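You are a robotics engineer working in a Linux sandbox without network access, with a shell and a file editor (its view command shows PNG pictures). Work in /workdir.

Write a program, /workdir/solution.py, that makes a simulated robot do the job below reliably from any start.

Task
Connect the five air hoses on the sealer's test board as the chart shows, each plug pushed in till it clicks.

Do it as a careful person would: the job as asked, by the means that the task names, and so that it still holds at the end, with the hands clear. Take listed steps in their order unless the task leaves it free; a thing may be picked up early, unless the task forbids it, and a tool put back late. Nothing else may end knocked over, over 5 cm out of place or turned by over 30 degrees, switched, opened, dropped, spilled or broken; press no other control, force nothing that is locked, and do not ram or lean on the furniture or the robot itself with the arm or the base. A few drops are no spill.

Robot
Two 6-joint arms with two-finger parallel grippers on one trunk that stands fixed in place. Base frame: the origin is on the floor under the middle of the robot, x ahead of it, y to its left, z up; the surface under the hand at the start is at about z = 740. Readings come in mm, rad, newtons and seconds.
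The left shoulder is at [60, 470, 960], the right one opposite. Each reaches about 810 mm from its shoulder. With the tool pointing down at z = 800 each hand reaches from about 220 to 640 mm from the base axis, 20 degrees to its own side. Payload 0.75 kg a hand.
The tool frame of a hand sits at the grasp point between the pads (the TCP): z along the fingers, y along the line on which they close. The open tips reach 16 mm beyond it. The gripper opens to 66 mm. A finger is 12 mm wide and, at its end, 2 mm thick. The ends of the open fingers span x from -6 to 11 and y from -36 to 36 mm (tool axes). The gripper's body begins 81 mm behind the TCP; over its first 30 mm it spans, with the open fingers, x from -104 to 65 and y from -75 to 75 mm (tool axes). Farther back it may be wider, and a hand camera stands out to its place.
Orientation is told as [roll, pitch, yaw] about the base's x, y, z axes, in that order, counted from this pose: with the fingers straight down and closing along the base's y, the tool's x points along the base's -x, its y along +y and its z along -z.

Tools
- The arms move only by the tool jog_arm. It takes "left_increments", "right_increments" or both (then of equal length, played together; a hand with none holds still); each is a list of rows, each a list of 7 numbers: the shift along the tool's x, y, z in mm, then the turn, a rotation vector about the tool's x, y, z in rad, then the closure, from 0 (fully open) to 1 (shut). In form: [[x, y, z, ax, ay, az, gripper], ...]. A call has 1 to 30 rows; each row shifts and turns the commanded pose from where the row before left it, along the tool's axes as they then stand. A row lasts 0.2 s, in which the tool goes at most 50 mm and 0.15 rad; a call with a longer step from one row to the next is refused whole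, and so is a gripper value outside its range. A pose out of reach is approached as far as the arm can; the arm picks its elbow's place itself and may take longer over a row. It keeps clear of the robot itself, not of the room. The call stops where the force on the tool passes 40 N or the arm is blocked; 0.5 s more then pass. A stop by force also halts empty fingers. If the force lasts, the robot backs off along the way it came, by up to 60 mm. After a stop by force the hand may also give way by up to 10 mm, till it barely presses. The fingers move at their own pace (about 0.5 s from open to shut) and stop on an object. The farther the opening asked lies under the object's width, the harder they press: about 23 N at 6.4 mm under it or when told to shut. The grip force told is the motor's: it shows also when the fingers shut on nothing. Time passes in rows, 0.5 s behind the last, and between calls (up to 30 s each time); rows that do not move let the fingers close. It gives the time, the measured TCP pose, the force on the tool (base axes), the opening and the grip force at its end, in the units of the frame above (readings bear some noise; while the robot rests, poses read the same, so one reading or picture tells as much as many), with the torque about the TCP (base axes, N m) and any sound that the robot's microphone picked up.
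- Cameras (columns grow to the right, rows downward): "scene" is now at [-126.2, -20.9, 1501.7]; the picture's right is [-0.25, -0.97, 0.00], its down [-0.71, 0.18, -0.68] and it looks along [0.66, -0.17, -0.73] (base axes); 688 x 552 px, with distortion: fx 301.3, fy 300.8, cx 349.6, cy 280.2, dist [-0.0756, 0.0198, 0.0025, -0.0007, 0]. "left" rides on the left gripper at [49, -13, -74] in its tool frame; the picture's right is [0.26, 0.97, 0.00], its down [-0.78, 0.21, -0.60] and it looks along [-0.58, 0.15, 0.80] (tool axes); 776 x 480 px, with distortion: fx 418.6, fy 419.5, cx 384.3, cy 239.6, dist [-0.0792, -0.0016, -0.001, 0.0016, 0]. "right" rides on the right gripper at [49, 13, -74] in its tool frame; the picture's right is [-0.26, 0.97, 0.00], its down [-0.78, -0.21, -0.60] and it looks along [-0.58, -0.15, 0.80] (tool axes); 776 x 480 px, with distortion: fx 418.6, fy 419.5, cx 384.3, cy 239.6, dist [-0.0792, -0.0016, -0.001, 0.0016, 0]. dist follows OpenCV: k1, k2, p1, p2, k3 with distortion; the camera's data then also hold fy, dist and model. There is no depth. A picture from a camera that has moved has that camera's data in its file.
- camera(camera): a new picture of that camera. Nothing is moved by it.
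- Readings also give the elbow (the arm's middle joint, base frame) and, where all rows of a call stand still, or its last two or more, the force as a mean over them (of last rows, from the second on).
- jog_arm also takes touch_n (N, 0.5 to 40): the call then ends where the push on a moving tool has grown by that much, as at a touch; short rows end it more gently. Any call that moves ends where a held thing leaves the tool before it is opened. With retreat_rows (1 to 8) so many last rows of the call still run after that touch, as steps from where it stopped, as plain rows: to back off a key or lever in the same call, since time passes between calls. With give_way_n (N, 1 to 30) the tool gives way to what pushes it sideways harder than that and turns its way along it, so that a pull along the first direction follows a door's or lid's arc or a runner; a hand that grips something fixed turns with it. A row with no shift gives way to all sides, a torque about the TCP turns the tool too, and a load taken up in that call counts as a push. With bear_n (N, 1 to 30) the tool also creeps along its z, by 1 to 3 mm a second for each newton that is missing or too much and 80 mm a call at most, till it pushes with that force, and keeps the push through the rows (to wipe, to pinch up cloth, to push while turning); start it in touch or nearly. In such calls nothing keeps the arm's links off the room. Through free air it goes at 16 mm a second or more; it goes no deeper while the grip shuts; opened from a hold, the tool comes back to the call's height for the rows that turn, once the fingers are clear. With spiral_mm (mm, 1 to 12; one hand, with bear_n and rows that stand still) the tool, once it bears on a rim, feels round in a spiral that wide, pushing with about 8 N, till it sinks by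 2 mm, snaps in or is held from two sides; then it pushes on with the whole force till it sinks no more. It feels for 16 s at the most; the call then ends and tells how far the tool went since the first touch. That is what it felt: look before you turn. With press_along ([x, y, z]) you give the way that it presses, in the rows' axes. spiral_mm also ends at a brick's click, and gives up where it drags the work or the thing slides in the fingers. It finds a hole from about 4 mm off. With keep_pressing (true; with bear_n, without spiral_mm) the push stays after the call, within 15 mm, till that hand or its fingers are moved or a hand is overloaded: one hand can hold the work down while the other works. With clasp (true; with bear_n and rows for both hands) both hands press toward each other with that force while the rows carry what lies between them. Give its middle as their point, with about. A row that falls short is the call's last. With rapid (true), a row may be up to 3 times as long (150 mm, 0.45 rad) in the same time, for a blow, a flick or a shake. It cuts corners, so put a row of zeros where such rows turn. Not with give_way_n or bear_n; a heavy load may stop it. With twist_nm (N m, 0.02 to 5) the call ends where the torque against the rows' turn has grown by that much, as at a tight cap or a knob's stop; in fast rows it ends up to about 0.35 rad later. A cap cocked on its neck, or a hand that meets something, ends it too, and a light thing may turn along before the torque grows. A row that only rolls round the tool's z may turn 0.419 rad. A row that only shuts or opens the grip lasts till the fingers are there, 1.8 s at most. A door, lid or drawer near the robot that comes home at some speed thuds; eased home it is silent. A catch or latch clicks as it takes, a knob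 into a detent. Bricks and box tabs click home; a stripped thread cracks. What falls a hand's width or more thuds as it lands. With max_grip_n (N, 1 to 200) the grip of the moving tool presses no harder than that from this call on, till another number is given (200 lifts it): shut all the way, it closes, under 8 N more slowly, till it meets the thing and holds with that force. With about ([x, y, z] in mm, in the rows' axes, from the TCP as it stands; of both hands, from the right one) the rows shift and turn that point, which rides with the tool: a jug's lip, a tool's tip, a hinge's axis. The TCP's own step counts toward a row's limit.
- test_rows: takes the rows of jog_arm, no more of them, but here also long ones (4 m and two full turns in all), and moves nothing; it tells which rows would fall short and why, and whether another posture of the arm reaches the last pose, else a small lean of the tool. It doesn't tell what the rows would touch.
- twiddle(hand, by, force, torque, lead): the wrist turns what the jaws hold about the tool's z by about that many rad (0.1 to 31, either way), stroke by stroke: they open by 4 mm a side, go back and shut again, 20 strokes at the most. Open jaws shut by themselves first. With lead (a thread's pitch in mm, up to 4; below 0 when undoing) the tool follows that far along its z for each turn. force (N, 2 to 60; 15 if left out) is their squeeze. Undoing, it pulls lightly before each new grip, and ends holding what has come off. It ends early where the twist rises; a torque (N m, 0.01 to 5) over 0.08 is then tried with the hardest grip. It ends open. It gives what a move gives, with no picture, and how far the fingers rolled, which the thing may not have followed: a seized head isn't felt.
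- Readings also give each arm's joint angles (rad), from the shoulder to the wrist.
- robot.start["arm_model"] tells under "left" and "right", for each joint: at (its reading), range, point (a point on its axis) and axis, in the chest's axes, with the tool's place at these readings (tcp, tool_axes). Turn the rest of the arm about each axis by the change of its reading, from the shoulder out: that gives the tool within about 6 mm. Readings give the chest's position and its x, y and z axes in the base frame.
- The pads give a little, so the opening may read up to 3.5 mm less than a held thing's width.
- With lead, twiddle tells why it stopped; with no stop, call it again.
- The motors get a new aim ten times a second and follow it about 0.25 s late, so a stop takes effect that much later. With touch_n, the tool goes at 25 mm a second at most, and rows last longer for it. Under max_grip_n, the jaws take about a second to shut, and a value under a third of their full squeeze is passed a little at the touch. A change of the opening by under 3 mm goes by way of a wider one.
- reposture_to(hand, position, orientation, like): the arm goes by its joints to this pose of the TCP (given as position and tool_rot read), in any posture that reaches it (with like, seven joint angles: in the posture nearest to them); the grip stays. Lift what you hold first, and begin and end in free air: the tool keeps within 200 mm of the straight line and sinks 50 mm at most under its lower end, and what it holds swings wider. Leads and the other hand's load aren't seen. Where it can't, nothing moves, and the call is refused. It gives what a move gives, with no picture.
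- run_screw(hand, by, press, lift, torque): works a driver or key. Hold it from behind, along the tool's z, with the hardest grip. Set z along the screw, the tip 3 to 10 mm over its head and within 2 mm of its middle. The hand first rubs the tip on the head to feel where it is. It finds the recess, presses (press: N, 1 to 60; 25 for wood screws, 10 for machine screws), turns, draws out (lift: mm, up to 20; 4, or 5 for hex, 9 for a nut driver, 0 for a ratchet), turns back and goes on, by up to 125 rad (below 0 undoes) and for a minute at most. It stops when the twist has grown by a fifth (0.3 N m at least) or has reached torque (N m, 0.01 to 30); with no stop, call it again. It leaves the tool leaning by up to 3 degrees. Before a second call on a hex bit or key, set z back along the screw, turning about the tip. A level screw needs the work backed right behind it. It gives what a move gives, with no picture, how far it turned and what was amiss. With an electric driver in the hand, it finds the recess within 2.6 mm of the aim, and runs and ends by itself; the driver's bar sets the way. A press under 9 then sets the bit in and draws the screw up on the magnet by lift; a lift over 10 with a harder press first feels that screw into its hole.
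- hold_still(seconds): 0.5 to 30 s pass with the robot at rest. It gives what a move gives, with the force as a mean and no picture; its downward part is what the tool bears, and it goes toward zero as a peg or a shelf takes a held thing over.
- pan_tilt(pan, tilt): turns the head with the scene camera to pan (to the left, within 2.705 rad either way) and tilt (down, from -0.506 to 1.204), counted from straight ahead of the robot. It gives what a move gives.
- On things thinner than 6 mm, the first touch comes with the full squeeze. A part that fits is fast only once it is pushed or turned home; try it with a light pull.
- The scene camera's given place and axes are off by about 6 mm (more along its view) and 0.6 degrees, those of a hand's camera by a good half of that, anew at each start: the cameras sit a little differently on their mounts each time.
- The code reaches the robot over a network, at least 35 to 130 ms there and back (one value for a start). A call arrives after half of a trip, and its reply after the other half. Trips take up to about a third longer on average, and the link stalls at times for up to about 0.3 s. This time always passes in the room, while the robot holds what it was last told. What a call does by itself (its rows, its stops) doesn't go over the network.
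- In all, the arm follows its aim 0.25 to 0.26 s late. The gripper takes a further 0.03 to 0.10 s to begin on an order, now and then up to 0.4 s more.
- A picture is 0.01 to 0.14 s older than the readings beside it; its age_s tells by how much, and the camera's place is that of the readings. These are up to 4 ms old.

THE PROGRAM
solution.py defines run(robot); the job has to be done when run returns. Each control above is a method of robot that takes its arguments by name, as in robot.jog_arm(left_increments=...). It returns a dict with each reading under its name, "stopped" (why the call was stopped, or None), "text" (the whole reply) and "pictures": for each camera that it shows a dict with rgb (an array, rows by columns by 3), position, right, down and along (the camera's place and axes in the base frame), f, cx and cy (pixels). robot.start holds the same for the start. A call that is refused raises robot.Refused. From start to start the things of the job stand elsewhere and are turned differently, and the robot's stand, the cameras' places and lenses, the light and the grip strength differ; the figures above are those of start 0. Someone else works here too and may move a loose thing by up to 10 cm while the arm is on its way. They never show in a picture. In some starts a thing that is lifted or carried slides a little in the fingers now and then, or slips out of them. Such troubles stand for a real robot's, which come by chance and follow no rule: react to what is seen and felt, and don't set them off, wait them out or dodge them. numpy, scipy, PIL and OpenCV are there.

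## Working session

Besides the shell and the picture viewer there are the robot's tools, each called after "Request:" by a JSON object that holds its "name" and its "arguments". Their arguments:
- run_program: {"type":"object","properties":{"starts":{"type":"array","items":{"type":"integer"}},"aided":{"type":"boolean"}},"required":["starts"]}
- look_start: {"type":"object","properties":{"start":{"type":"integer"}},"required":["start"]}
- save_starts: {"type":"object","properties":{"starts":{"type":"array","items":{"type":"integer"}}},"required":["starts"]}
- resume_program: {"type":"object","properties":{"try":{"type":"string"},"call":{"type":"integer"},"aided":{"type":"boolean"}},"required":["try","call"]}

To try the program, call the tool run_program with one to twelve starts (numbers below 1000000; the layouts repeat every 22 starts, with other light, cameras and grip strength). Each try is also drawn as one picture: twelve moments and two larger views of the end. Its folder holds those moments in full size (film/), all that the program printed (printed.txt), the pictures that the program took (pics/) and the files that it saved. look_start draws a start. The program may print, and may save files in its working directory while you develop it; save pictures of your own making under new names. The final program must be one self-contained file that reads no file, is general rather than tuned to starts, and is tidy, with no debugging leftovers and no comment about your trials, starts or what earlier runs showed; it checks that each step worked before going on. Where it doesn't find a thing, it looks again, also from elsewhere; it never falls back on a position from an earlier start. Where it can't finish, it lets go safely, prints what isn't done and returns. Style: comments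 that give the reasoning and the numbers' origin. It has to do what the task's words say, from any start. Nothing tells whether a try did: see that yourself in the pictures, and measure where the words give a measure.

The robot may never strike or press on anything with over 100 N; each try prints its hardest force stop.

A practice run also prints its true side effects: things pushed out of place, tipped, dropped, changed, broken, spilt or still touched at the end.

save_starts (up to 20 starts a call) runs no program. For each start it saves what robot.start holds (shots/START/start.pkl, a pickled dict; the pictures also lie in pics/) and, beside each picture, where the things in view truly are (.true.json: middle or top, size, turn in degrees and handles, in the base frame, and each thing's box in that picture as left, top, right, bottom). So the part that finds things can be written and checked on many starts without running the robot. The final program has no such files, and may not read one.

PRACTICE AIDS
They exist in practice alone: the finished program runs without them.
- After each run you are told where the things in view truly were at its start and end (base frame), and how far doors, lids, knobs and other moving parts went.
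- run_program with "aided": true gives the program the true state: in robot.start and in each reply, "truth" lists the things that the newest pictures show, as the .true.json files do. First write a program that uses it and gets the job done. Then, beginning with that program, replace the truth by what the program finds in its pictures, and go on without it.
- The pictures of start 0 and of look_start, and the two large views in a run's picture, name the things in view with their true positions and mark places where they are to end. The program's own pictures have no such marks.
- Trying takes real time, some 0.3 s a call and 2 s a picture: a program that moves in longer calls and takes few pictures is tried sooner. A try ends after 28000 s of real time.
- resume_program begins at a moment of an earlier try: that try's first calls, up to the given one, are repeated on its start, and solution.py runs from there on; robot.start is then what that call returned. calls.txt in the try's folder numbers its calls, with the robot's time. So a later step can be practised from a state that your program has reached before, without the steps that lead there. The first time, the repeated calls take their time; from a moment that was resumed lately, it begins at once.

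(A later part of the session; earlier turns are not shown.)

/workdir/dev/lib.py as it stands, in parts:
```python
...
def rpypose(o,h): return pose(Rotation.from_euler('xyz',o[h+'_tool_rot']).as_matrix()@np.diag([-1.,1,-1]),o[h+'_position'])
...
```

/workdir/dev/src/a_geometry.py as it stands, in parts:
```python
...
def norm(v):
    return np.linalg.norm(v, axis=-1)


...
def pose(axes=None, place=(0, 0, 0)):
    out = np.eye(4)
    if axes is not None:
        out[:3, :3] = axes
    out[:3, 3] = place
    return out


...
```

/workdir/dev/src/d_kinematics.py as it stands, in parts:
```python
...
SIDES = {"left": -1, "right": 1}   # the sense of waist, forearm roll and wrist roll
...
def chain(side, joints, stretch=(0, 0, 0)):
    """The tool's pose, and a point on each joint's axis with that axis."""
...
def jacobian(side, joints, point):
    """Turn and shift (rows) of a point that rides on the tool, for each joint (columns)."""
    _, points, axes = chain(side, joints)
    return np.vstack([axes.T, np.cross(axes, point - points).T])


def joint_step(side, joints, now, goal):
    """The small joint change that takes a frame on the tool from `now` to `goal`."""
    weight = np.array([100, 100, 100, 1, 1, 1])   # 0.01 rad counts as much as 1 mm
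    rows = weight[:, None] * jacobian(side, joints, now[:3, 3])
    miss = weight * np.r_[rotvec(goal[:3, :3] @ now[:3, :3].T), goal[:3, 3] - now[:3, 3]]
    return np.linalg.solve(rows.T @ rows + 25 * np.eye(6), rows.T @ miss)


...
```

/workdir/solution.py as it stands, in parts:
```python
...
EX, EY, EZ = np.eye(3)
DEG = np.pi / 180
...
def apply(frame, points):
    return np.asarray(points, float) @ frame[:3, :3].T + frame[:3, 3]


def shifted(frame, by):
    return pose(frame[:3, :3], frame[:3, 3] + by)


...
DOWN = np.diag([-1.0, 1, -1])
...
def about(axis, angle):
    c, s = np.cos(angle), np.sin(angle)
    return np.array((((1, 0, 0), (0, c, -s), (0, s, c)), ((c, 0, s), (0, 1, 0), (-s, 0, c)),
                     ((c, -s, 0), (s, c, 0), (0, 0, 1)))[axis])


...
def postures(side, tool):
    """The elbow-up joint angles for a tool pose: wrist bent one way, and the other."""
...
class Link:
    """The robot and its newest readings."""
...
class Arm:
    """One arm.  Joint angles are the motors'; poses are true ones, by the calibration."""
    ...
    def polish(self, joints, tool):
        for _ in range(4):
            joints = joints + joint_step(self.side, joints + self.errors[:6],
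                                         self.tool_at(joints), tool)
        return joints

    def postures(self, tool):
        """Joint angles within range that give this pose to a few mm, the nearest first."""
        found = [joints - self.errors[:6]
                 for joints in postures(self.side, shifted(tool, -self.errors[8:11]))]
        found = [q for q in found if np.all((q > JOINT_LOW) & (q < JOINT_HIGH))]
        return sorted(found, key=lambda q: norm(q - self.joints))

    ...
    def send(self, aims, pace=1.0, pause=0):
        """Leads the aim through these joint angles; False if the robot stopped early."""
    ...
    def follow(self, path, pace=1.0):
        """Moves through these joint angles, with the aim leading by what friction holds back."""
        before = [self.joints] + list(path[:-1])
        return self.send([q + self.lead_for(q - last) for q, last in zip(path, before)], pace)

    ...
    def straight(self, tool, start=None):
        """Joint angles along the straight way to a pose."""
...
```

```bash
cd /workdir && cat dev/devlog.py dev/exp3.py dev/lib.py
```

```text
import pickle,time
np.set_printoptions(precision=1,suppress=True,linewidth=190)
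def LOG(*a): print(*[round(float(x),2) if isinstance(x,(float,np.floating)) else x for x in a])
def draw(view,*fits):
    im=np.clip(view.rgb[...,::-1],0,255).astype(np.uint8).copy()
    for f in fits:
        if f is None: continue
        e,p,n,j,s=f._layout(f.step,0)
        if not len(e): continue
        off,tr,sh=f._measure(e,p,n,2)
        for q,o,t,v in zip(p,off,tr,sh):
            if v: cv2.circle(im,tuple(np.rint(q*8).astype(int)),6,(0,255,0) if t>0 and abs(o)<1 else (0,0,255),-1,cv2.LINE_AA,3)
    return im
_n=[0]
def SHOW(name,view,*fits):
    _n[0]+=1; cv2.imwrite('d%03d_%s.jpg'%(_n[0],name.replace(' ','_')),draw(view,*fits),[1,88]); return 'd%03d'%_n[0]
def facing(az,pitch): return about(2,az*DEG)@about(1,-pitch*DEG)@DOWN
def go(arm,T,pace=1):
    q=arm.polish(arm.postures(T)[0],T)
    ok=arm.follow([arm.joints+s*(q-arm.joints) for s in (.25,.5,.75,1)],pace)
    LOG('go',T[:3,3],'q',np.round(q*100),'err',arm.tool[:3,3]-T[:3,3],'dq',1e3*(arm.joints-q),arm.link.readings['stopped'])
def see_board(arm,B):
    v=arm.look(); q=arm.joints
    pred=lambda e:arm.tool_at(q,e)@arm.mount(e)
    S=arm.slopes(pred); cov=S@arm.error_cov@S.T+spread(.3*DEG,1.5)
    f=Fit(v,board_edges,inverse(v.frame)@B,cov*1.5,np.eye(4)).run()
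    LOG(SHOW('board',v,f),f.share,f.support,f.step[:3]/DEG,f.step[3:])
    if f.share>.3: arm.learn(pred,B@inverse(f.frame),f.cov*4+spread(.05*DEG,.3))
    return v
def run(robot):
    link=Link(robot); arm=Arm(link,'right'); L=Arm(link,'left'); B=pose(None,[535,-130,740])
    go(L,pose(facing(0,0),[330,400,1000]))
    views=[]
    for p,az,pi in [([420,-280,930],20,-10),([440,-250,880],70,10),([480,-190,900],-35,5),([430,-230,850],0,35),([450,-250,850],60,40),([440,-180,860],30,-15)]:
        go(arm,pose(facing(az,pi),p)); views.append(see_board(arm,B))
    v=views[0]; v.rgb=np.mean([w.rgb for w in views],0); v.open[:]=1
    f=Fit(v,lambda eye:finger_edges(66,eye),inverse(arm.mount()),spread(.3*DEG,3),np.eye(4)).run()
    LOG(SHOW('fingers',v,f),f.share,f.step[3:]); arm.learn(arm.mount,inverse(f.frame),f.cov*4+spread(.1*DEG,.4))
    LOG('errors',arm.errors/np.r_[[DEG]*8,[1]*6,[DEG]*3,1,1,1]); print(repr(list(map(float,arm.errors))),arm.told_mount.tolist())
    TH=57*DEG; hold=pose(about(1,TH),[3,0,11])
    plug=pose(axes_from([0,1,0],-EZ*-1),[339,-232,747])
    def toolfor(plug,up): return shifted(pose(axes_from(plug[:3,2]*[1,1,0],EZ),[*plug[:2,3],747])@inverse(hold),up*EZ)
    arm.jaws=66
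    go(arm,toolfor(plug,120))
    for up,jaws in ((60,66),(22,30)):
        arm.jaws=jaws; T=toolfor(plug,up); arm.follow(arm.straight(T)); v=arm.look()
        f=Fit(v,lambda e:plug_edges('green',e),inverse(v.frame)@plug,spread([.15,.03,.001],[1.5,6,6])).run()
        plug=v.frame@f.frame; LOG(SHOW('plug',v,f),f.share,plug[:3,3],plug[:3,2]*57.3)
    T=toolfor(plug,16); arm.follow(arm.straight(T)); arm.settle(hold[:3,3],apply(T,hold[:3,3]),np.array([1,1,2]))
    T=toolfor(plug,0); arm.follow(arm.straight(T),.3); arm.settle(hold[:3,3],apply(T,hold[:3,3]),np.array([1,1,.7]),5)
    SHOW('down',arm.look())
    arm.set_jaws(0); LOG(link.readings['text'].split('right_position')[1][:260],apply(arm.tool,hold[:3,3])); SHOW('shut',arm.look())
    def inhand(hold,s=1):
        v=arm.look(); f=Fit(v,lambda e:plug_edges('green',e),inverse(arm.mount())@hold,spread([.03,.12,.001],[2,.7,2.5])).run()
        hold=arm.mount()@f.frame; LOG(SHOW('held',v,f),f.share,'w',arm.opening,hold[:3,3],'theta',np.arctan2(hold[0,2],hold[2,2])/DEG,hold[1,2]/DEG,'tip',apply(hold,24*EZ),np.sqrt(f.cov.diagonal())*[57,57,57,1,1,1]); return hold
    arm.follow(arm.straight(shifted(arm.tool,110*EZ)),.6); hold=inhand(hold)
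    mouth=apply(B,SOCKETS['valve D'])
    def over(up): return pose(axes_from(-EZ,-about(2,45*DEG)[:,0]),mouth+(24+up)*EZ)@inverse(hold)
    go(arm,over(50),.6); hold=inhand(hold); link.picture('scene')
    arm.follow(arm.straight(over(8)),.5); hold=inhand(hold)
    tip=apply(hold,24*EZ)
    for k in range(4):
        arm.settle(tip,mouth+[[0,0,6],[3,0,6],[0,3,6],[0,0,3]][k],np.array([.4,.4,1.2])); LOG('--')
    hold=inhand(hold); tip=apply(hold,24*EZ)
    for k in range(14):
        T=shifted(arm.aim,-3*EZ); q=arm.aim_joints+joint_step('right',arm.aim_joints,arm.aim,T); arm.send([q])
        r=link.readings; LOG(k,apply(arm.tool,tip)-mouth,1e3*(arm.aim_joints-arm.joints),r['right_force'],arm.opening,r['stopped'],[l for l in r['text'].split('\n') if not l.startswith(('left','right','chest','head','time'))])
        if k%3==2: inhand(hold)
    print(list(r))
    arm.send([arm.joints+arm.lead_for(np.zeros(6))]); arm.set_jaws(30); SHOW('open',arm.look())
    arm.follow(arm.straight(arm.tool@pose(None,[0,0,-60]))); SHOW('back',arm.look()); link.picture('scene')
import glob,os,pickle,json,time,sys
_d=os.path.dirname(os.path.abspath(__file__))
for _f in sorted(glob.glob(_d+'/src/*.py')): exec(compile(open(_f).read(),_f,'exec'))
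np.set_printoptions(precision=2,suppress=True,linewidth=170)
def rpypose(o,h): return pose(Rotation.from_euler('xyz',o[h+'_tool_rot']).as_matrix()@np.diag([-1.,1,-1]),o[h+'_position'])
def draw(view,*fits,mask=True):
    im=np.clip(view.rgb[...,::-1],0,255).astype(np.uint8).copy()
    if mask:
        cs,_=cv2.findContours(1-view.open,cv2.RETR_LIST,cv2.CHAIN_APPROX_NONE); cv2.drawContours(im,cs,-1,(255,0,255),1)
    for f in fits:
        if f is None: continue
        e,p,n,j,s=f._layout(f.step,0)
        if not len(e): continue
        off,tr,sh=f._measure(e,p,n,2)
        for q,o,t,v in zip(p,off,tr,sh):
            if v: cv2.circle(im,tuple(np.rint(q*8).astype(int)),7,(0,255,0) if t>0 and abs(o)<1 else (0,0,255),-1,cv2.LINE_AA,3)
    return im
def sheet(ims,cols,path='/workdir/tmp/a.png',sc=1):
    ims=[cv2.resize(i,None,fx=sc,fy=sc,interpolation=cv2.INTER_AREA) for i in ims]
    H=max(i.shape[0] for i in ims);W=max(i.shape[1] for i in ims)
    ims=[np.pad(i,((0,H-i.shape[0]),(0,W-i.shape[1]),(0,0))) for i in ims]
    while len(ims)%cols: ims.append(ims[0]*0)
    cv2.imwrite(path,np.vstack([np.hstack(ims[i:i+cols]) for i in range(0,len(ims),cols)]))
```

View /workdir/start0/pics/000_scene.png

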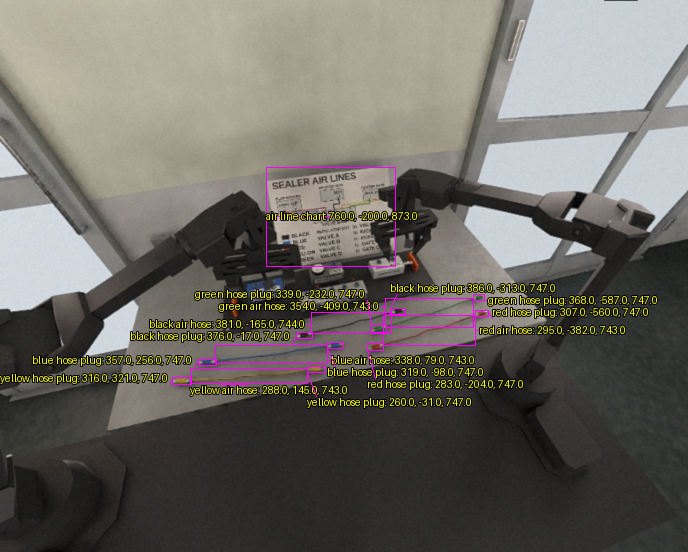

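```bash
cd /workdir && ls runs/006_start0 runs/006_start0/film && tail -n 40 runs/006_start0/printed.txt | cut -c1-260 && tail -n 30 runs/006_start0/calls.txt | cut -c1-150; cat dev/mont.py
```

```text
runs/006_start0:
calls.txt
d001_board.jpg
d002_board.jpg
d003_board.jpg
d004_board.jpg
d005_board.jpg
d006_board.jpg
d007_fingers.jpg
d008_plug.jpg
d009_plug.jpg
d010_down.jpg
d011_shut.jpg
d012_held.jpg
d013_held.jpg
d014_held.jpg
d015_held.jpg
d016_held.jpg
d017_held.jpg
d018_held.jpg
d019_held.jpg
d020_open.jpg
d021_back.jpg
film
film.png
pics
printed.txt
solution.py

runs/006_start0/film:
00_0s.png
01_7s.png
02_20s.png
03_26s.png
04_41s.png
05_42s.png
06_53s.png
07_59s.png
08_69s.png
09_74s.png
10_81s.png
11_81s.png
   settle [-2. -0. -1.] [ -2.4 -26.4   5.7   7.6  -2.6  -9.5]
   settle [ 1.2  0.1 -0. ] [-3.4 11.4 -3.8 -3.1 -3.5 -4. ]
   settle [-1.7  2.4 -1.2] [ -2.9 -28.8   4.3 -13.1  -2.3   6.7]
   settle [-1.7  2.9  1.7] [ -9.9 -23.9   3.7  -9.   -5.    2.8]
--
   settle [ 3.7 -5.1 -0.5] [-3.9 10.7 -3.1  2.7 -5.6 -2.9]
   settle [ 1.1  0.  -0.4] [ -3.8 -27.    5.7  -9.6  -4.6   4.4]
   settle [1.  0.4 1.2] [ -3.4 -25.9   8.2  -7.3  -5.    2. ]
   settle [-0.8 -1.  -0.3] [-2.1 12.3  4.7 -5.3 -4.8  3.2]
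   settle [-0.8 -0.5 -0.3] [-3.  13.8 -5.  -1.9 -7.  -0.8]
   settle [-0.4 -0.6 -0.5] [-3.3 14.5 -6.8 -4.3 -9.  -0.2]
   settle [ 0.4 -0.4 -0.7] [ -2.3  11.5  -7.1 -11.8  -5.7   5.8]
   settle [-0.5  0.2 -0.6] [ -0.8 -27.2   5.5   0.8  -4.1   2.2]
--
   settle [-0.8  3.3  2.9] [ -4.7 -26.3   4.7   3.5  -4.7  -0. ]
   settle [ 0.1 -1.  -2.5] [-2.1  6.8  3.6 -5.3  3.6  3.9]
   settle [-1.2 -1.4 -2.5] [  2.1 -30.1   2.1  -2.6   7.    2.9]
   settle [-0.4 -1.3 -0.2] [  4.8 -28.   -8.4   5.9   3.6  -4.6]
   settle [0.2 0.4 0.6] [ 1.2  8.7 -9.3 -8.3  0.5  4.8]
--
d015 0.57 w 12.9 [ 3.6 -0.   9.6] theta 55.32 0.04 tip [23.3 -0.  23.3] [0.3 1.5 0.1 0.4 0.1 0.1]
0 [1.1 0.  1.8] [ 1.2 12.2 -7.4 -4.6 -6.6  2.2] [-3.6, -1.9, 3.1] 12.9 None []
1 [1.6 0.5 0.7] [-0.6 16.4 -7.4 -9.6 -9.6  5.7] [-2.2, -0.8, 2.8] 12.9 None []
2 [ 1.2  1.  -2.3] [ -2.4  16.4  -8.2 -13.5  -9.3   8.4] [-5.7, -4.1, 6.3] 12.9 None []
d016 0.56 w 12.9 [3.7 0.  9.5] theta 55.19 0.13 tip [23.4  0.1 23.2] [0.3 1.5 0.1 0.4 0.1 0.1]
3 [ 1.2  1.1 -3.6] [ -2.3  20.9  -9.8 -12.2  -9.7   6.5] [-7.3, -4.4, 8.4] 12.9 None []
4 [ 1.6  1.2 -5.8] [ -3.1  22.5 -10.  -16.7 -10.7   9.8] [-7.2, -6.4, 8.3] 12.9 None []
5 [ 1.9  1.8 -6.6] [ -3.2  26.9 -11.2 -17.   -8.4   8.2] [-9.4, -5.5, 10.3] 12.9 None []
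d017 0.54 w 12.9 [ 3.6 -0.1  9.6] theta 57.52 -0.02 tip [23.8 -0.1 22.4] [0.3 1.5 0.1 0.4 0.1 0.1]
6 [ 3.1  2.6 -7.1] [ -2.2  29.8 -10.  -14.1  -4.6   5. ] [-9.7, -5.1, 13.3] 12.9 None []
7 [ 4.3  3.9 -7.8] [-1.5 31.7 -6.9 -6.9 -1.1  0.4] [-9.8, -6.5, 14.3] 12.9 None []
8 [ 5.3  5.  -8.6] [-0.5 34.1 -4.   1.5  0.4 -7.3] [-13.0, -6.8, 16.6] 12.9 None []
d018 0.41 w 12.9 [ 2.7 -0.2  9.6] theta 63.62 0.34 tip [24.2 -0.  20.3] [0.4 2.  0.1 0.5 0.1 0.1]
9 [ 5.8  5.5 -9.3] [-1.  38.9 -4.6  0.7  0.4 -9.4] [-12.5, -8.5, 17.2] 12.9 None []
10 [  6.5   5.8 -10. ] [ -0.3  43.1  -5.4   1.4   2.5 -10.2] [-11.5, -7.1, 18.0] 12.9 None []
11 [  7.9   6.9 -12.8] [-1.2 40.2  0.2  1.4  1.7 -8.5] [-10.5, -5.8, 18.4] 12.9 None []
d019 0.39 w 12.9 [-0.3 -1.5  6.2] theta 66.81 0.2 tip [21.8 -1.4 15.7] [0.3 1.8 0.1 0.6 0.1 0.1]
12 [  8.3   7.3 -14.2] [-1.8 42.2 -2.6 -6.5  8.5 -0.1] [-7.1, -5.0, 18.6] 12.9 None []
13 [  8.2   8.2 -19.9] [-2.8 34.2  1.7 -4.7  9.5 -2.8] [-2.6, -1.0, 13.9] 10.6 None ['heard: snap']
['stopped', 'text', 'time_s', 'left_position', 'left_tool_rot', 'left_force', 'left_moment', 'left_gripper_width', 'left_finger_force', 'left_joint angles', 'left_elbow', 'right_position', 'right_tool_rot', 'right_force', 'right_moment', 'right_gripper_width',
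59 62.7 s jog_arm
60 63.5 s jog_arm
61 64.2 s jog_arm
62 65.0 s jog_arm
63 65.8 s jog_arm
64 65.9 s camera
65 66.8 s jog_arm
66 67.6 s jog_arm
67 68.4 s jog_arm
68 68.4 s camera
69 69.3 s jog_arm
70 70.1 s jog_arm
71 70.9 s jog_arm
72 71.0 s camera
73 71.8 s jog_arm
74 72.6 s jog_arm
75 73.4 s jog_arm
76 73.5 s camera
77 74.3 s jog_arm
78 75.1 s jog_arm
79 75.9 s jog_arm
80 76.0 s camera
81 76.9 s jog_arm
82 77.7 s jog_arm
83 78.5 s jog_arm
84 79.4 s jog_arm
85 79.5 s camera
86 80.5 s jog_arm
87 80.6 s camera
88 80.7 s camera
#!/usr/bin/env python
import sys,cv2,numpy as np,glob,os
# mont.py out cols scale files...
out,cols,sc=sys.argv[1],int(sys.argv[2]),float(sys.argv[3])
ims=[]
for f in sys.argv[4:]:
    im=cv2.imread(f); h,w=im.shape[:2]
    k=min(776/w,480/h)*sc
    im=cv2.resize(im,None,fx=k,fy=k,interpolation=cv2.INTER_AREA if k<1 else cv2.INTER_CUBIC)
    c=np.zeros((int(480*sc)+1,int(776*sc)+1,3),np.uint8); c[:im.shape[0],:im.shape[1]]=im
    cv2.putText(c,os.path.basename(f)[:-4],(4,c.shape[0]-6),0,0.5,(0,255,255),1); ims.append(c)
while len(ims)%cols: ims.append(ims[0]*0)
cv2.imwrite(out,np.vstack([np.hstack(ims[i:i+cols]) for i in range(0,len(ims),cols)]))
```

```bash
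cd /workdir && R=runs/006_start0 && dev/mont.py tmp/a.png 2 0.9 $R/d011_shut.jpg $R/d015_held.jpg $R/d018_held.jpg $R/d021_back.jpg
```

```text
(no output)
```

View /workdir/tmp/a.png

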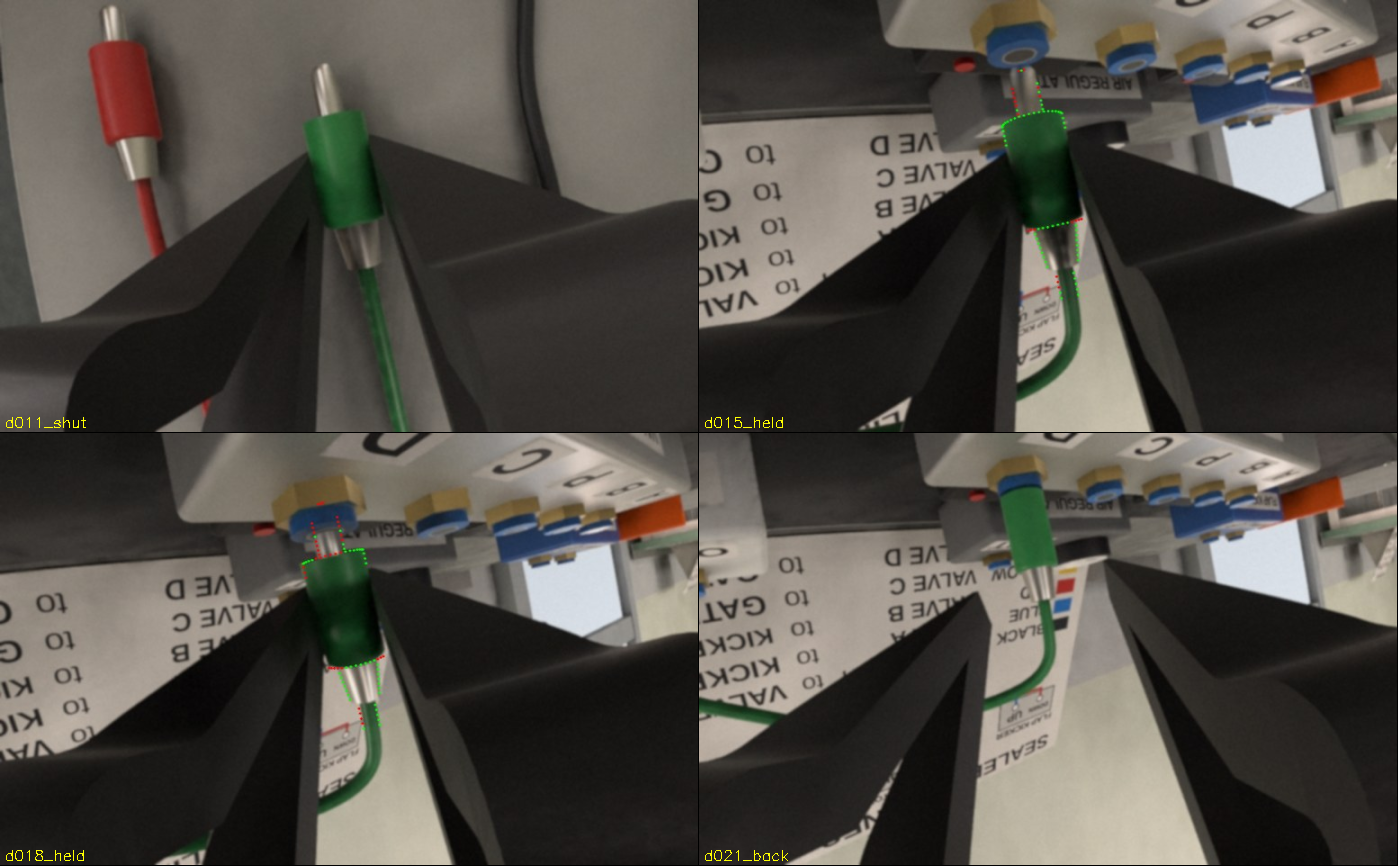

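```bash
cd /workdir && cat dev/exp2.py | head -80; cat dev/exp_common.py | head -70; head -n 22 runs/006_start0/printed.txt | cut -c1-900
```

```text
def run(robot):
    x=X(robot); t0=time.time(); rng=np.random.default_rng(1)
    home={'left':[330,380,1000],'right':[330,-520,1000]}
    try:
        for h in SG: x.move(h,home[h],look(0,-25),say=False); x.pic(h,'home')
        x.pic('scene')
        for h in ('right','left'):
            for g in (0.5,0.8): x.move(h,home[h],look(0,-25),g,say=False); x.pic(h,'home')
            cp=np.array([49,13*SG[h],-74.]); ca=np.array([-.58,-.15*SG[h],.8]); n=0; ps=[]
            while n<20:
                tgt=np.array([520,rng.uniform(-340,-80) if h=='right' else rng.uniform(-140,90),780])
                R=look(rng.uniform(-70,70)+20*SG[h],rng.uniform(-35,50))@rx(rng.uniform(-.3,.3))
                d=rng.uniform(170,300); v=R@(ca+[.25,0,.1]); v/=np.linalg.norm(v); p=tgt-v*d-R@cp
                q=ik(h,p,R)
                if not q or p[2]<835 or (p+R@[-104,0,-120])[0]>640 or (p+R@[0,0,-200])[0]>600 or q[0][3]<.6 or abs(q[0][4])>1.8 or abs(q[0][6])>2.4 or not .3<q[0][5]<2.0: continue
                n+=1; ps.append((q[0][6],p,R))
            for _,p,R in sorted(ps,key=lambda a:a[0]):
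                x.move(h,p+[0,0,30],R,0,say=False); x.move(h,p,R,0); x.pic(h,'board')
            if h=='right':
                x.move(h,[470,-170,900],look(0,0),say=False)
                x.move(h,[498,-170,815],look(0,-33)); x.pic(h,'socket')
                x.move(h,[400,-250,900],look(0,0),say=False)
                for z in (850,800,775):
                    x.move(h,[283,-204,z],look(-90,-33)); x.pic(h,'plug')
                x.move(h,[283,-204,900],look(-90,-33),say=False)
            x.move(h,home[h],look(0,-25),say=False)
    finally:
        x.save(); print('real',time.time()-t0)
import pickle,time
np.set_printoptions(precision=3,suppress=True,linewidth=170)
class X:
    def __init__(s,robot):
        s.r=robot; s.last=robot.start; s.log=[]
        s.cmd={h:(np.array(robot.start[h+'_position']),rpy2R(robot.start[h+'_tool_rot'])) for h in SG}
        s.g={h:0. for h in SG}
    def keep(s,tag,o):
        s.log.append((tag,dict(o),{h:(c[0].copy(),c[1].copy()) for h,c in s.cmd.items()},dict(s.last,pictures=None)))
    def pose(s,h): return np.array(s.last[h+'_position']),rpy2R(s.last[h+'_tool_rot'])
    def move(s,h,p,R,g=None,step=30,rstep=0.12,still=0,say=True,**kw):
        p=np.array(p,float); p0,R0=s.cmd[h]
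        if g is not None: s.g[h]=g
        w=logr(R0.T@R); n=int(max(1,np.ceil(np.linalg.norm(p-p0)/step),np.ceil(np.linalg.norm(w)/rstep)))
        rows=[[*((R0@rv(w*i/n)).T@(p-p0)/n),*(w/n),s.g[h]] for i in range(n)]+[[0,0,0,0,0,0,s.g[h]]]*still
        rows=[[float(v) for v in r] for r in rows]
        for i in range(0,len(rows),30):
            o=s.r.jog_arm(**{h+'_increments':rows[i:i+30]},**kw)
        s.last=o; s.cmd[h]=(p,R); s.keep('move',dict(o,pictures=None))
        pm,Rm=s.pose(h)
        if say: print('%.1f'%o['time_s'],h,p,'err',pm-p,np.degrees(logr(Rm@R.T)).round(1),'F',o[h+'_force'],'w',o[h+'_gripper_width'],o[h+'_finger_force'],o['stopped'],list(o['pictures']))
        return o
    def pic(s,c,tag=''):
        o=s.r.camera(camera=c); s.keep('pic '+c+' '+tag,o); return o
    def save(s): pickle.dump(s.log,open('log.pkl','wb'))
def look(az,pitch,roll=0): return rz(np.radians(az))@ry(-np.radians(pitch))@DOWN@rz(np.radians(roll))
go [ 330.  400. 1000.] q [ 25. -24. 203.  -0. 135.  25.] err [-2.9  1.5  2.4] dq [-13.7 -23.7  14.3  15.7  -7.7 -15.3] None
go [ 420. -280.  930.] q [ 47.  34. 155.   2. 142.  12.] err [-2.  -1.1  1.1] dq [-1.5 -5.   4.6  2.8  5.6  0.1] None
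d001 0.73 295.23 [3.4 1.7 4.3] [ -3.    4.4 -13.6]
go [ 440. -250.  880.] q [ 44.  31. 175.  23.  98. -83.] err [-0.5  0.9 -0.4] dq [ 2.6  2.3 -2.7 -1.   3.8  7.9] None
d002 0.67 600.27 [-0.1 -0.2 -0. ] [-1.7 -3.5 -3.4]
go [ 480. -190.  900.] q [ 58.  56. 128.  -0. 130. 125.] err [ 0.  -1.2  0.7] dq [ 1.5  2.  -5.4 -8.9 10.7  1.7] None
d003 0.68 309.0 [0.1 0.1 0.2] [-0.8 -1.3 -2.1]
go [ 430. -230.  850.] q [ 71.  28. 209. -90.  52. 157.] err [1.1 1.7 0.2] dq [ 3.4  4.6 -6.5 -6.   4.4  8.6] None
d004 0.65 278.13 [ 0.5  0.5 -0.1] [-0.  -0.5 -3.6]
go [ 450. -250.  850.] q [  29.   30.  212. -183.  -45.  135.] err [-0.2  1.1  1.4] dq [ 3.2 -3.6 -0.5 -4.7  1.   7.6] None
d005 0.55 418.17 [-0.1 -0.1 -0.2] [-2.1  0.1 -0.1]
go [ 440. -180.  860.] q [ 61.  72. 115.  11. 155.  11.] err [-1.6  0.6  1.2] dq [ 3.7 -2.9  1.5 -1.6  4.2 -0.1] None
d006 0.77 347.73 [ 0.2 -0.  -0.1] [ 0.5  0.5 -0.5]
d007 0.62 [ 0.4  0.4 -0.7]
errors [ 1.5  0.1  0.1 -4.4 -1.6 -0.3 -0.2 -0.2 -1.1  2.9 -0.7 -0.1 -0.4  0.1 -0.2 -0.   0.  -0.7 -2.8  9.9]
[0.02567773745740205, 0.0019375671973019624, 0.0016436121972594631, -0.07649667728647028, -0.027317598117396348, -0.005505577575196165, -0.003846932349669668, -0.0036122948517125445, -1.095642369106252, 2.930247288811832, -0.6522172715270409, -0.07661141768334408, -0.4350811527966741, 0.059654448161363734, -0.002889219397033696, -0.0003461174199243069, 0.00077437406424371, -0.6521553411013247, -2.8245238984983603, 9.940789066696158] [[-0.2555692195449589, -0.7764725658210095, -0.5759988963084208, 48.8735522567153], [0.96679066296854, -0.20499174948242868, -0.15262436450640637, 13.146924222809446], [0.0004336104608791656, -0.5958764445516133, 0.8030760081153571, -74.8378532113918], [0.0, 0.0, 0.0, 1.0]]
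go [ 339.  -240.5  874.6] q [ 37.  10. 224.  92.  77. 135.] err [0.9 0.1 2.4] dq [ 1.  -7.7 -0.1 -3.4 -3.2  8.3] None
d008 0.61 [ 342.4 -233.4  745.2] [-4.4 57.1  0.8]
d009 0.6 [ 342.5 -233.3  745.1] [-4.8 57.1  1.4]
   settle [1.7 2.5 0.5] [ -7.9  12.3   3.  -13.1  -1.2   6.4]
   settle [-0.4  0.6  0.3] [ -7.7 -24.4  13.3   6.4  -0.8 -14. ]
   settle [ 3.6 -0.6  1.7] [ -4.9  18.4 -10.4  -2.   -1.8   3. ]
```

```bash
cd /workdir && cat > dev/t13.py <<'E'
from lib import *
for run in ('005_start0','005_start22'):
  log=pickle.load(open('/workdir/runs/%s/log.pkl'%run,'rb'))
  for h in SIDES:
    D=[];T=[];last=None
    for tag,o,cmd,_ in log:
        if tag!='move': continue
        tool=rpypose(o,h); q=np.delete(o[h+'_joint angles'],2); q=q+joint_step(h,q,chain(h,q)[0],tool)
        if last is not None and norm(q-last)<1e-2: continue
        last=q
        A=pose(cmd[h][1],cmd[h][0]); a=q.copy()
        for _ in range(6): a=a+joint_step(h,a,chain(h,a)[0],A)
        if np.abs(a-q).max()>.05: continue
        J=jacobian(h,q,tool[:3,3]); tau=-(J[:3].T@o[h+'_moment']+J[3:].T@o[h+'_force']/1000)
        D.append(a-q);T.append(tau)
    D=np.array(D);T=np.array(T)
    print(run,h,len(D))
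    for j in range(6):
        A=np.c_[D[:,j],np.ones(len(D))]; c=np.linalg.lstsq(A,T[:,j],rcond=None)[0]
        print('  j',j,'K %.1f off %.2f res %.2f  std tau %.2f'%(c[0],c[1],np.std(T[:,j]-A@c),T[:,j].std()),'range',T[:,j].min().round(2),T[:,j].max().round(2))
E
cd dev && python t13.py
```

```text
005_start0 left 43
  j 0 K 33.4 off -0.07 res 0.61  std tau 0.62 range -1.69 1.24
  j 1 K 11.6 off 0.32 res 0.92  std tau 0.94 range -1.83 1.99
  j 2 K 79.8 off 0.37 res 1.14  std tau 1.66 range -3.03 2.54
  j 3 K -0.8 off 0.01 res 0.17  std tau 0.17 range -0.33 0.41
  j 4 K -46.8 off -0.23 res 0.95  std tau 1.07 range -2.64 1.87
  j 5 K -0.2 off 0.00 res 0.03  std tau 0.03 range -0.05 0.07
005_start0 right 44
  j 0 K -4.1 off -0.10 res 0.32  std tau 0.32 range -0.62 0.73
  j 1 K 2.6 off 0.27 res 0.76  std tau 0.76 range -1.3 1.4
  j 2 K 95.7 off -0.45 res 0.93  std tau 1.54 range -2.49 2.51
  j 3 K 3.9 off 0.01 res 0.17  std tau 0.17 range -0.53 0.42
  j 4 K -62.3 off -0.48 res 0.82  std tau 1.05 range -2.26 2.12
  j 5 K 0.3 off 0.00 res 0.03  std tau 0.03 range -0.06 0.08
005_start22 left 44
  j 0 K 11.2 off 0.02 res 0.55  std tau 0.55 range -1.13 1.3
  j 1 K 21.7 off 0.21 res 0.75  std tau 0.82 range -1.28 1.7
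  j 2 K 108.1 off 0.26 res 0.98  std tau 1.52 range -2.55 2.67
  j 3 K -0.2 off 0.01 res 0.19  std tau 0.19 range -0.3 0.39
  j 4 K -36.8 off -0.15 res 0.99  std tau 1.05 range -2.56 2.13
  j 5 K 0.0 off -0.01 res 0.02  std tau 0.02 range -0.05 0.05
005_start22 right 44
  j 0 K -6.5 off -0.02 res 0.35  std tau 0.36 range -0.79 0.75
  j 1 K 6.9 off 0.21 res 0.74  std tau 0.75 range -1.34 1.38
  j 2 K 87.4 off -0.36 res 1.09  std tau 1.50 range -2.57 2.56
  j 3 K -1.6 off 0.03 res 0.14  std tau 0.14 range -0.25 0.28
  j 4 K -56.9 off -0.39 res 0.87  std tau 1.01 range -2.11 1.97
  j 5 K -0.3 off 0.00 res 0.02  std tau 0.02 range -0.04 0.06
```

```bash
cd /workdir && cat > dev/exp4.py <<'E'
def facing(az,pitch): return about(2,az*DEG)@about(1,-pitch*DEG)@DOWN
def go(arm,T,pace=1):
    q=arm.polish(arm.postures(T)[0],T)
    ok=arm.follow([arm.joints+s*(q-arm.joints) for s in (.25,.5,.75,1)],pace)
def run(robot):
    link=Link(robot); arm=Arm(link,'right'); log=[]; rng=np.random.default_rng(0)
    arm.errors=np.array([0.02567773745740205, 0.0019375671973019624, 0.0016436121972594631, -0.07649667728647028, -0.027317598117396348, -0.005505577575196165, -0.003846932349669668, -0.0036122948517125445, -1.095642369106252, 2.930247288811832, -0.6522172715270409, -0.07661141768334408, -0.4350811527966741, 0.059654448161363734, -0.002889219397033696, -0.0003461174199243069, 0.00077437406424371, -0.6521553411013247, -2.8245238984983603, 9.940789066696158])
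    arm.jaws=0
    for az,pi in ((0,0),(40,30),(0,35),(90,35),(40,-15)):
        p=np.array([330,-330,756.]) 
        go(arm,pose(facing(az,pi),p+80*EZ)); arm.follow(arm.straight(pose(facing(az,pi),p-3*EZ)),.4)
        for k in range(16):
            F=np.r_[rng.normal(size=2)*3,-min(3+3*k,20)] if k<12 else np.r_[0,0,-(15-k)*4]
            J=jacobian('right',arm.joints,apply(arm.told_tool,16*EZ))
            if k==0: q0=arm.joints
            arm.send([q0+J[3:].T@F/1000/np.array([200,200,200,100,100,50])]); r=link.readings
            log.append((az,pi,k,F,arm.aim_joints,arm.joints,r['right_force'],r['right_moment']))
        arm.follow(arm.straight(shifted(arm.tool,80*EZ)))
    pickle.dump(log,open('log.pkl','wb'))
E
cat dev/src/*.py dev/devlog.py dev/exp4.py > solution.py
```

```text
(no output)
```

Request:
{"name": "run_program", "arguments": {"starts": [0]}}

```text
start 0: the program ran to its end; ended at 96 s after 96 calls; force stops 0; side effects: none; picture: runs/007_start0/film.png
truly, at the start (base frame, mm): black air hose middle [381.0, -165.0, 744.0]; black hose plug middle [376.0, -17.0, 747.0], turned 117.0 degrees; black hose plug middle [386.0, -313.0, 747.0], turned 102.0 degrees; blue air hose middle [338.0, 79.0, 743.0]; blue hose plug middle [357.0, 256.0, 747.0], turned 94.0 degrees; blue hose plug middle [319.0, -98.0, 747.0], turned 117.0 degrees; red air hose middle [295.0, -382.0, 743.0]; red hose plug middle [283.0, -204.0, 747.0], turned 112.0 degrees; red hose plug middle [307.0, -560.0, 747.0], turned 114.0 degrees; yellow air hose middle [288.0, 145.0, 743.0]; yellow hose plug middle [316.0, 321.0, 747.0], turned 105.0 degrees; yellow hose plug middle [260.0, -31.0, 747.0], turned 92.0 degrees; green air hose middle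 [354.0, -409.0, 743.0]; green hose plug middle [339.0, -232.0, 747.0], turned 109.0 degrees; green hose plug middle [368.0, -587.0, 747.0], turned 112.0 degrees; air line chart middle [760.0, -200.0, 873.0], turned -91.0 degrees
truly, at the end (base frame, mm): black air hose middle [381.0, -165.0, 744.0]; black hose plug middle [376.0, -17.0, 747.0], turned 117.0 degrees; black hose plug middle [386.0, -313.0, 747.0], turned 102.0 degrees; blue air hose middle [338.0, 79.0, 743.0]; blue hose plug middle [357.0, 256.0, 747.0], turned 94.0 degrees; blue hose plug middle [319.0, -98.0, 747.0], turned 117.0 degrees; red air hose middle [295.0, -382.0, 743.0]; red hose plug middle [283.0, -204.0, 747.0], turned 112.0 degrees; red hose plug middle [307.0, -560.0, 747.0], turned 114.0 degrees; yellow air hose middle [288.0, 145.0, 743.0]; yellow hose plug middle [316.0, 321.0, 747.0], turned 105.0 degrees; yellow hose plug middle [260.0, -31.0, 747.0], turned 92.0 degrees; green air hose middle [354.0, -409.0, 743.0]; green hose plug middle [339.0, -232.0, 747.0], turned 111.0 degrees; green hose plug middle [368.0, -587.0, 747.0], turned 112.0 degrees; air line chart middle [760.0, -200.0, 873.0], turned -91.0 degrees
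```

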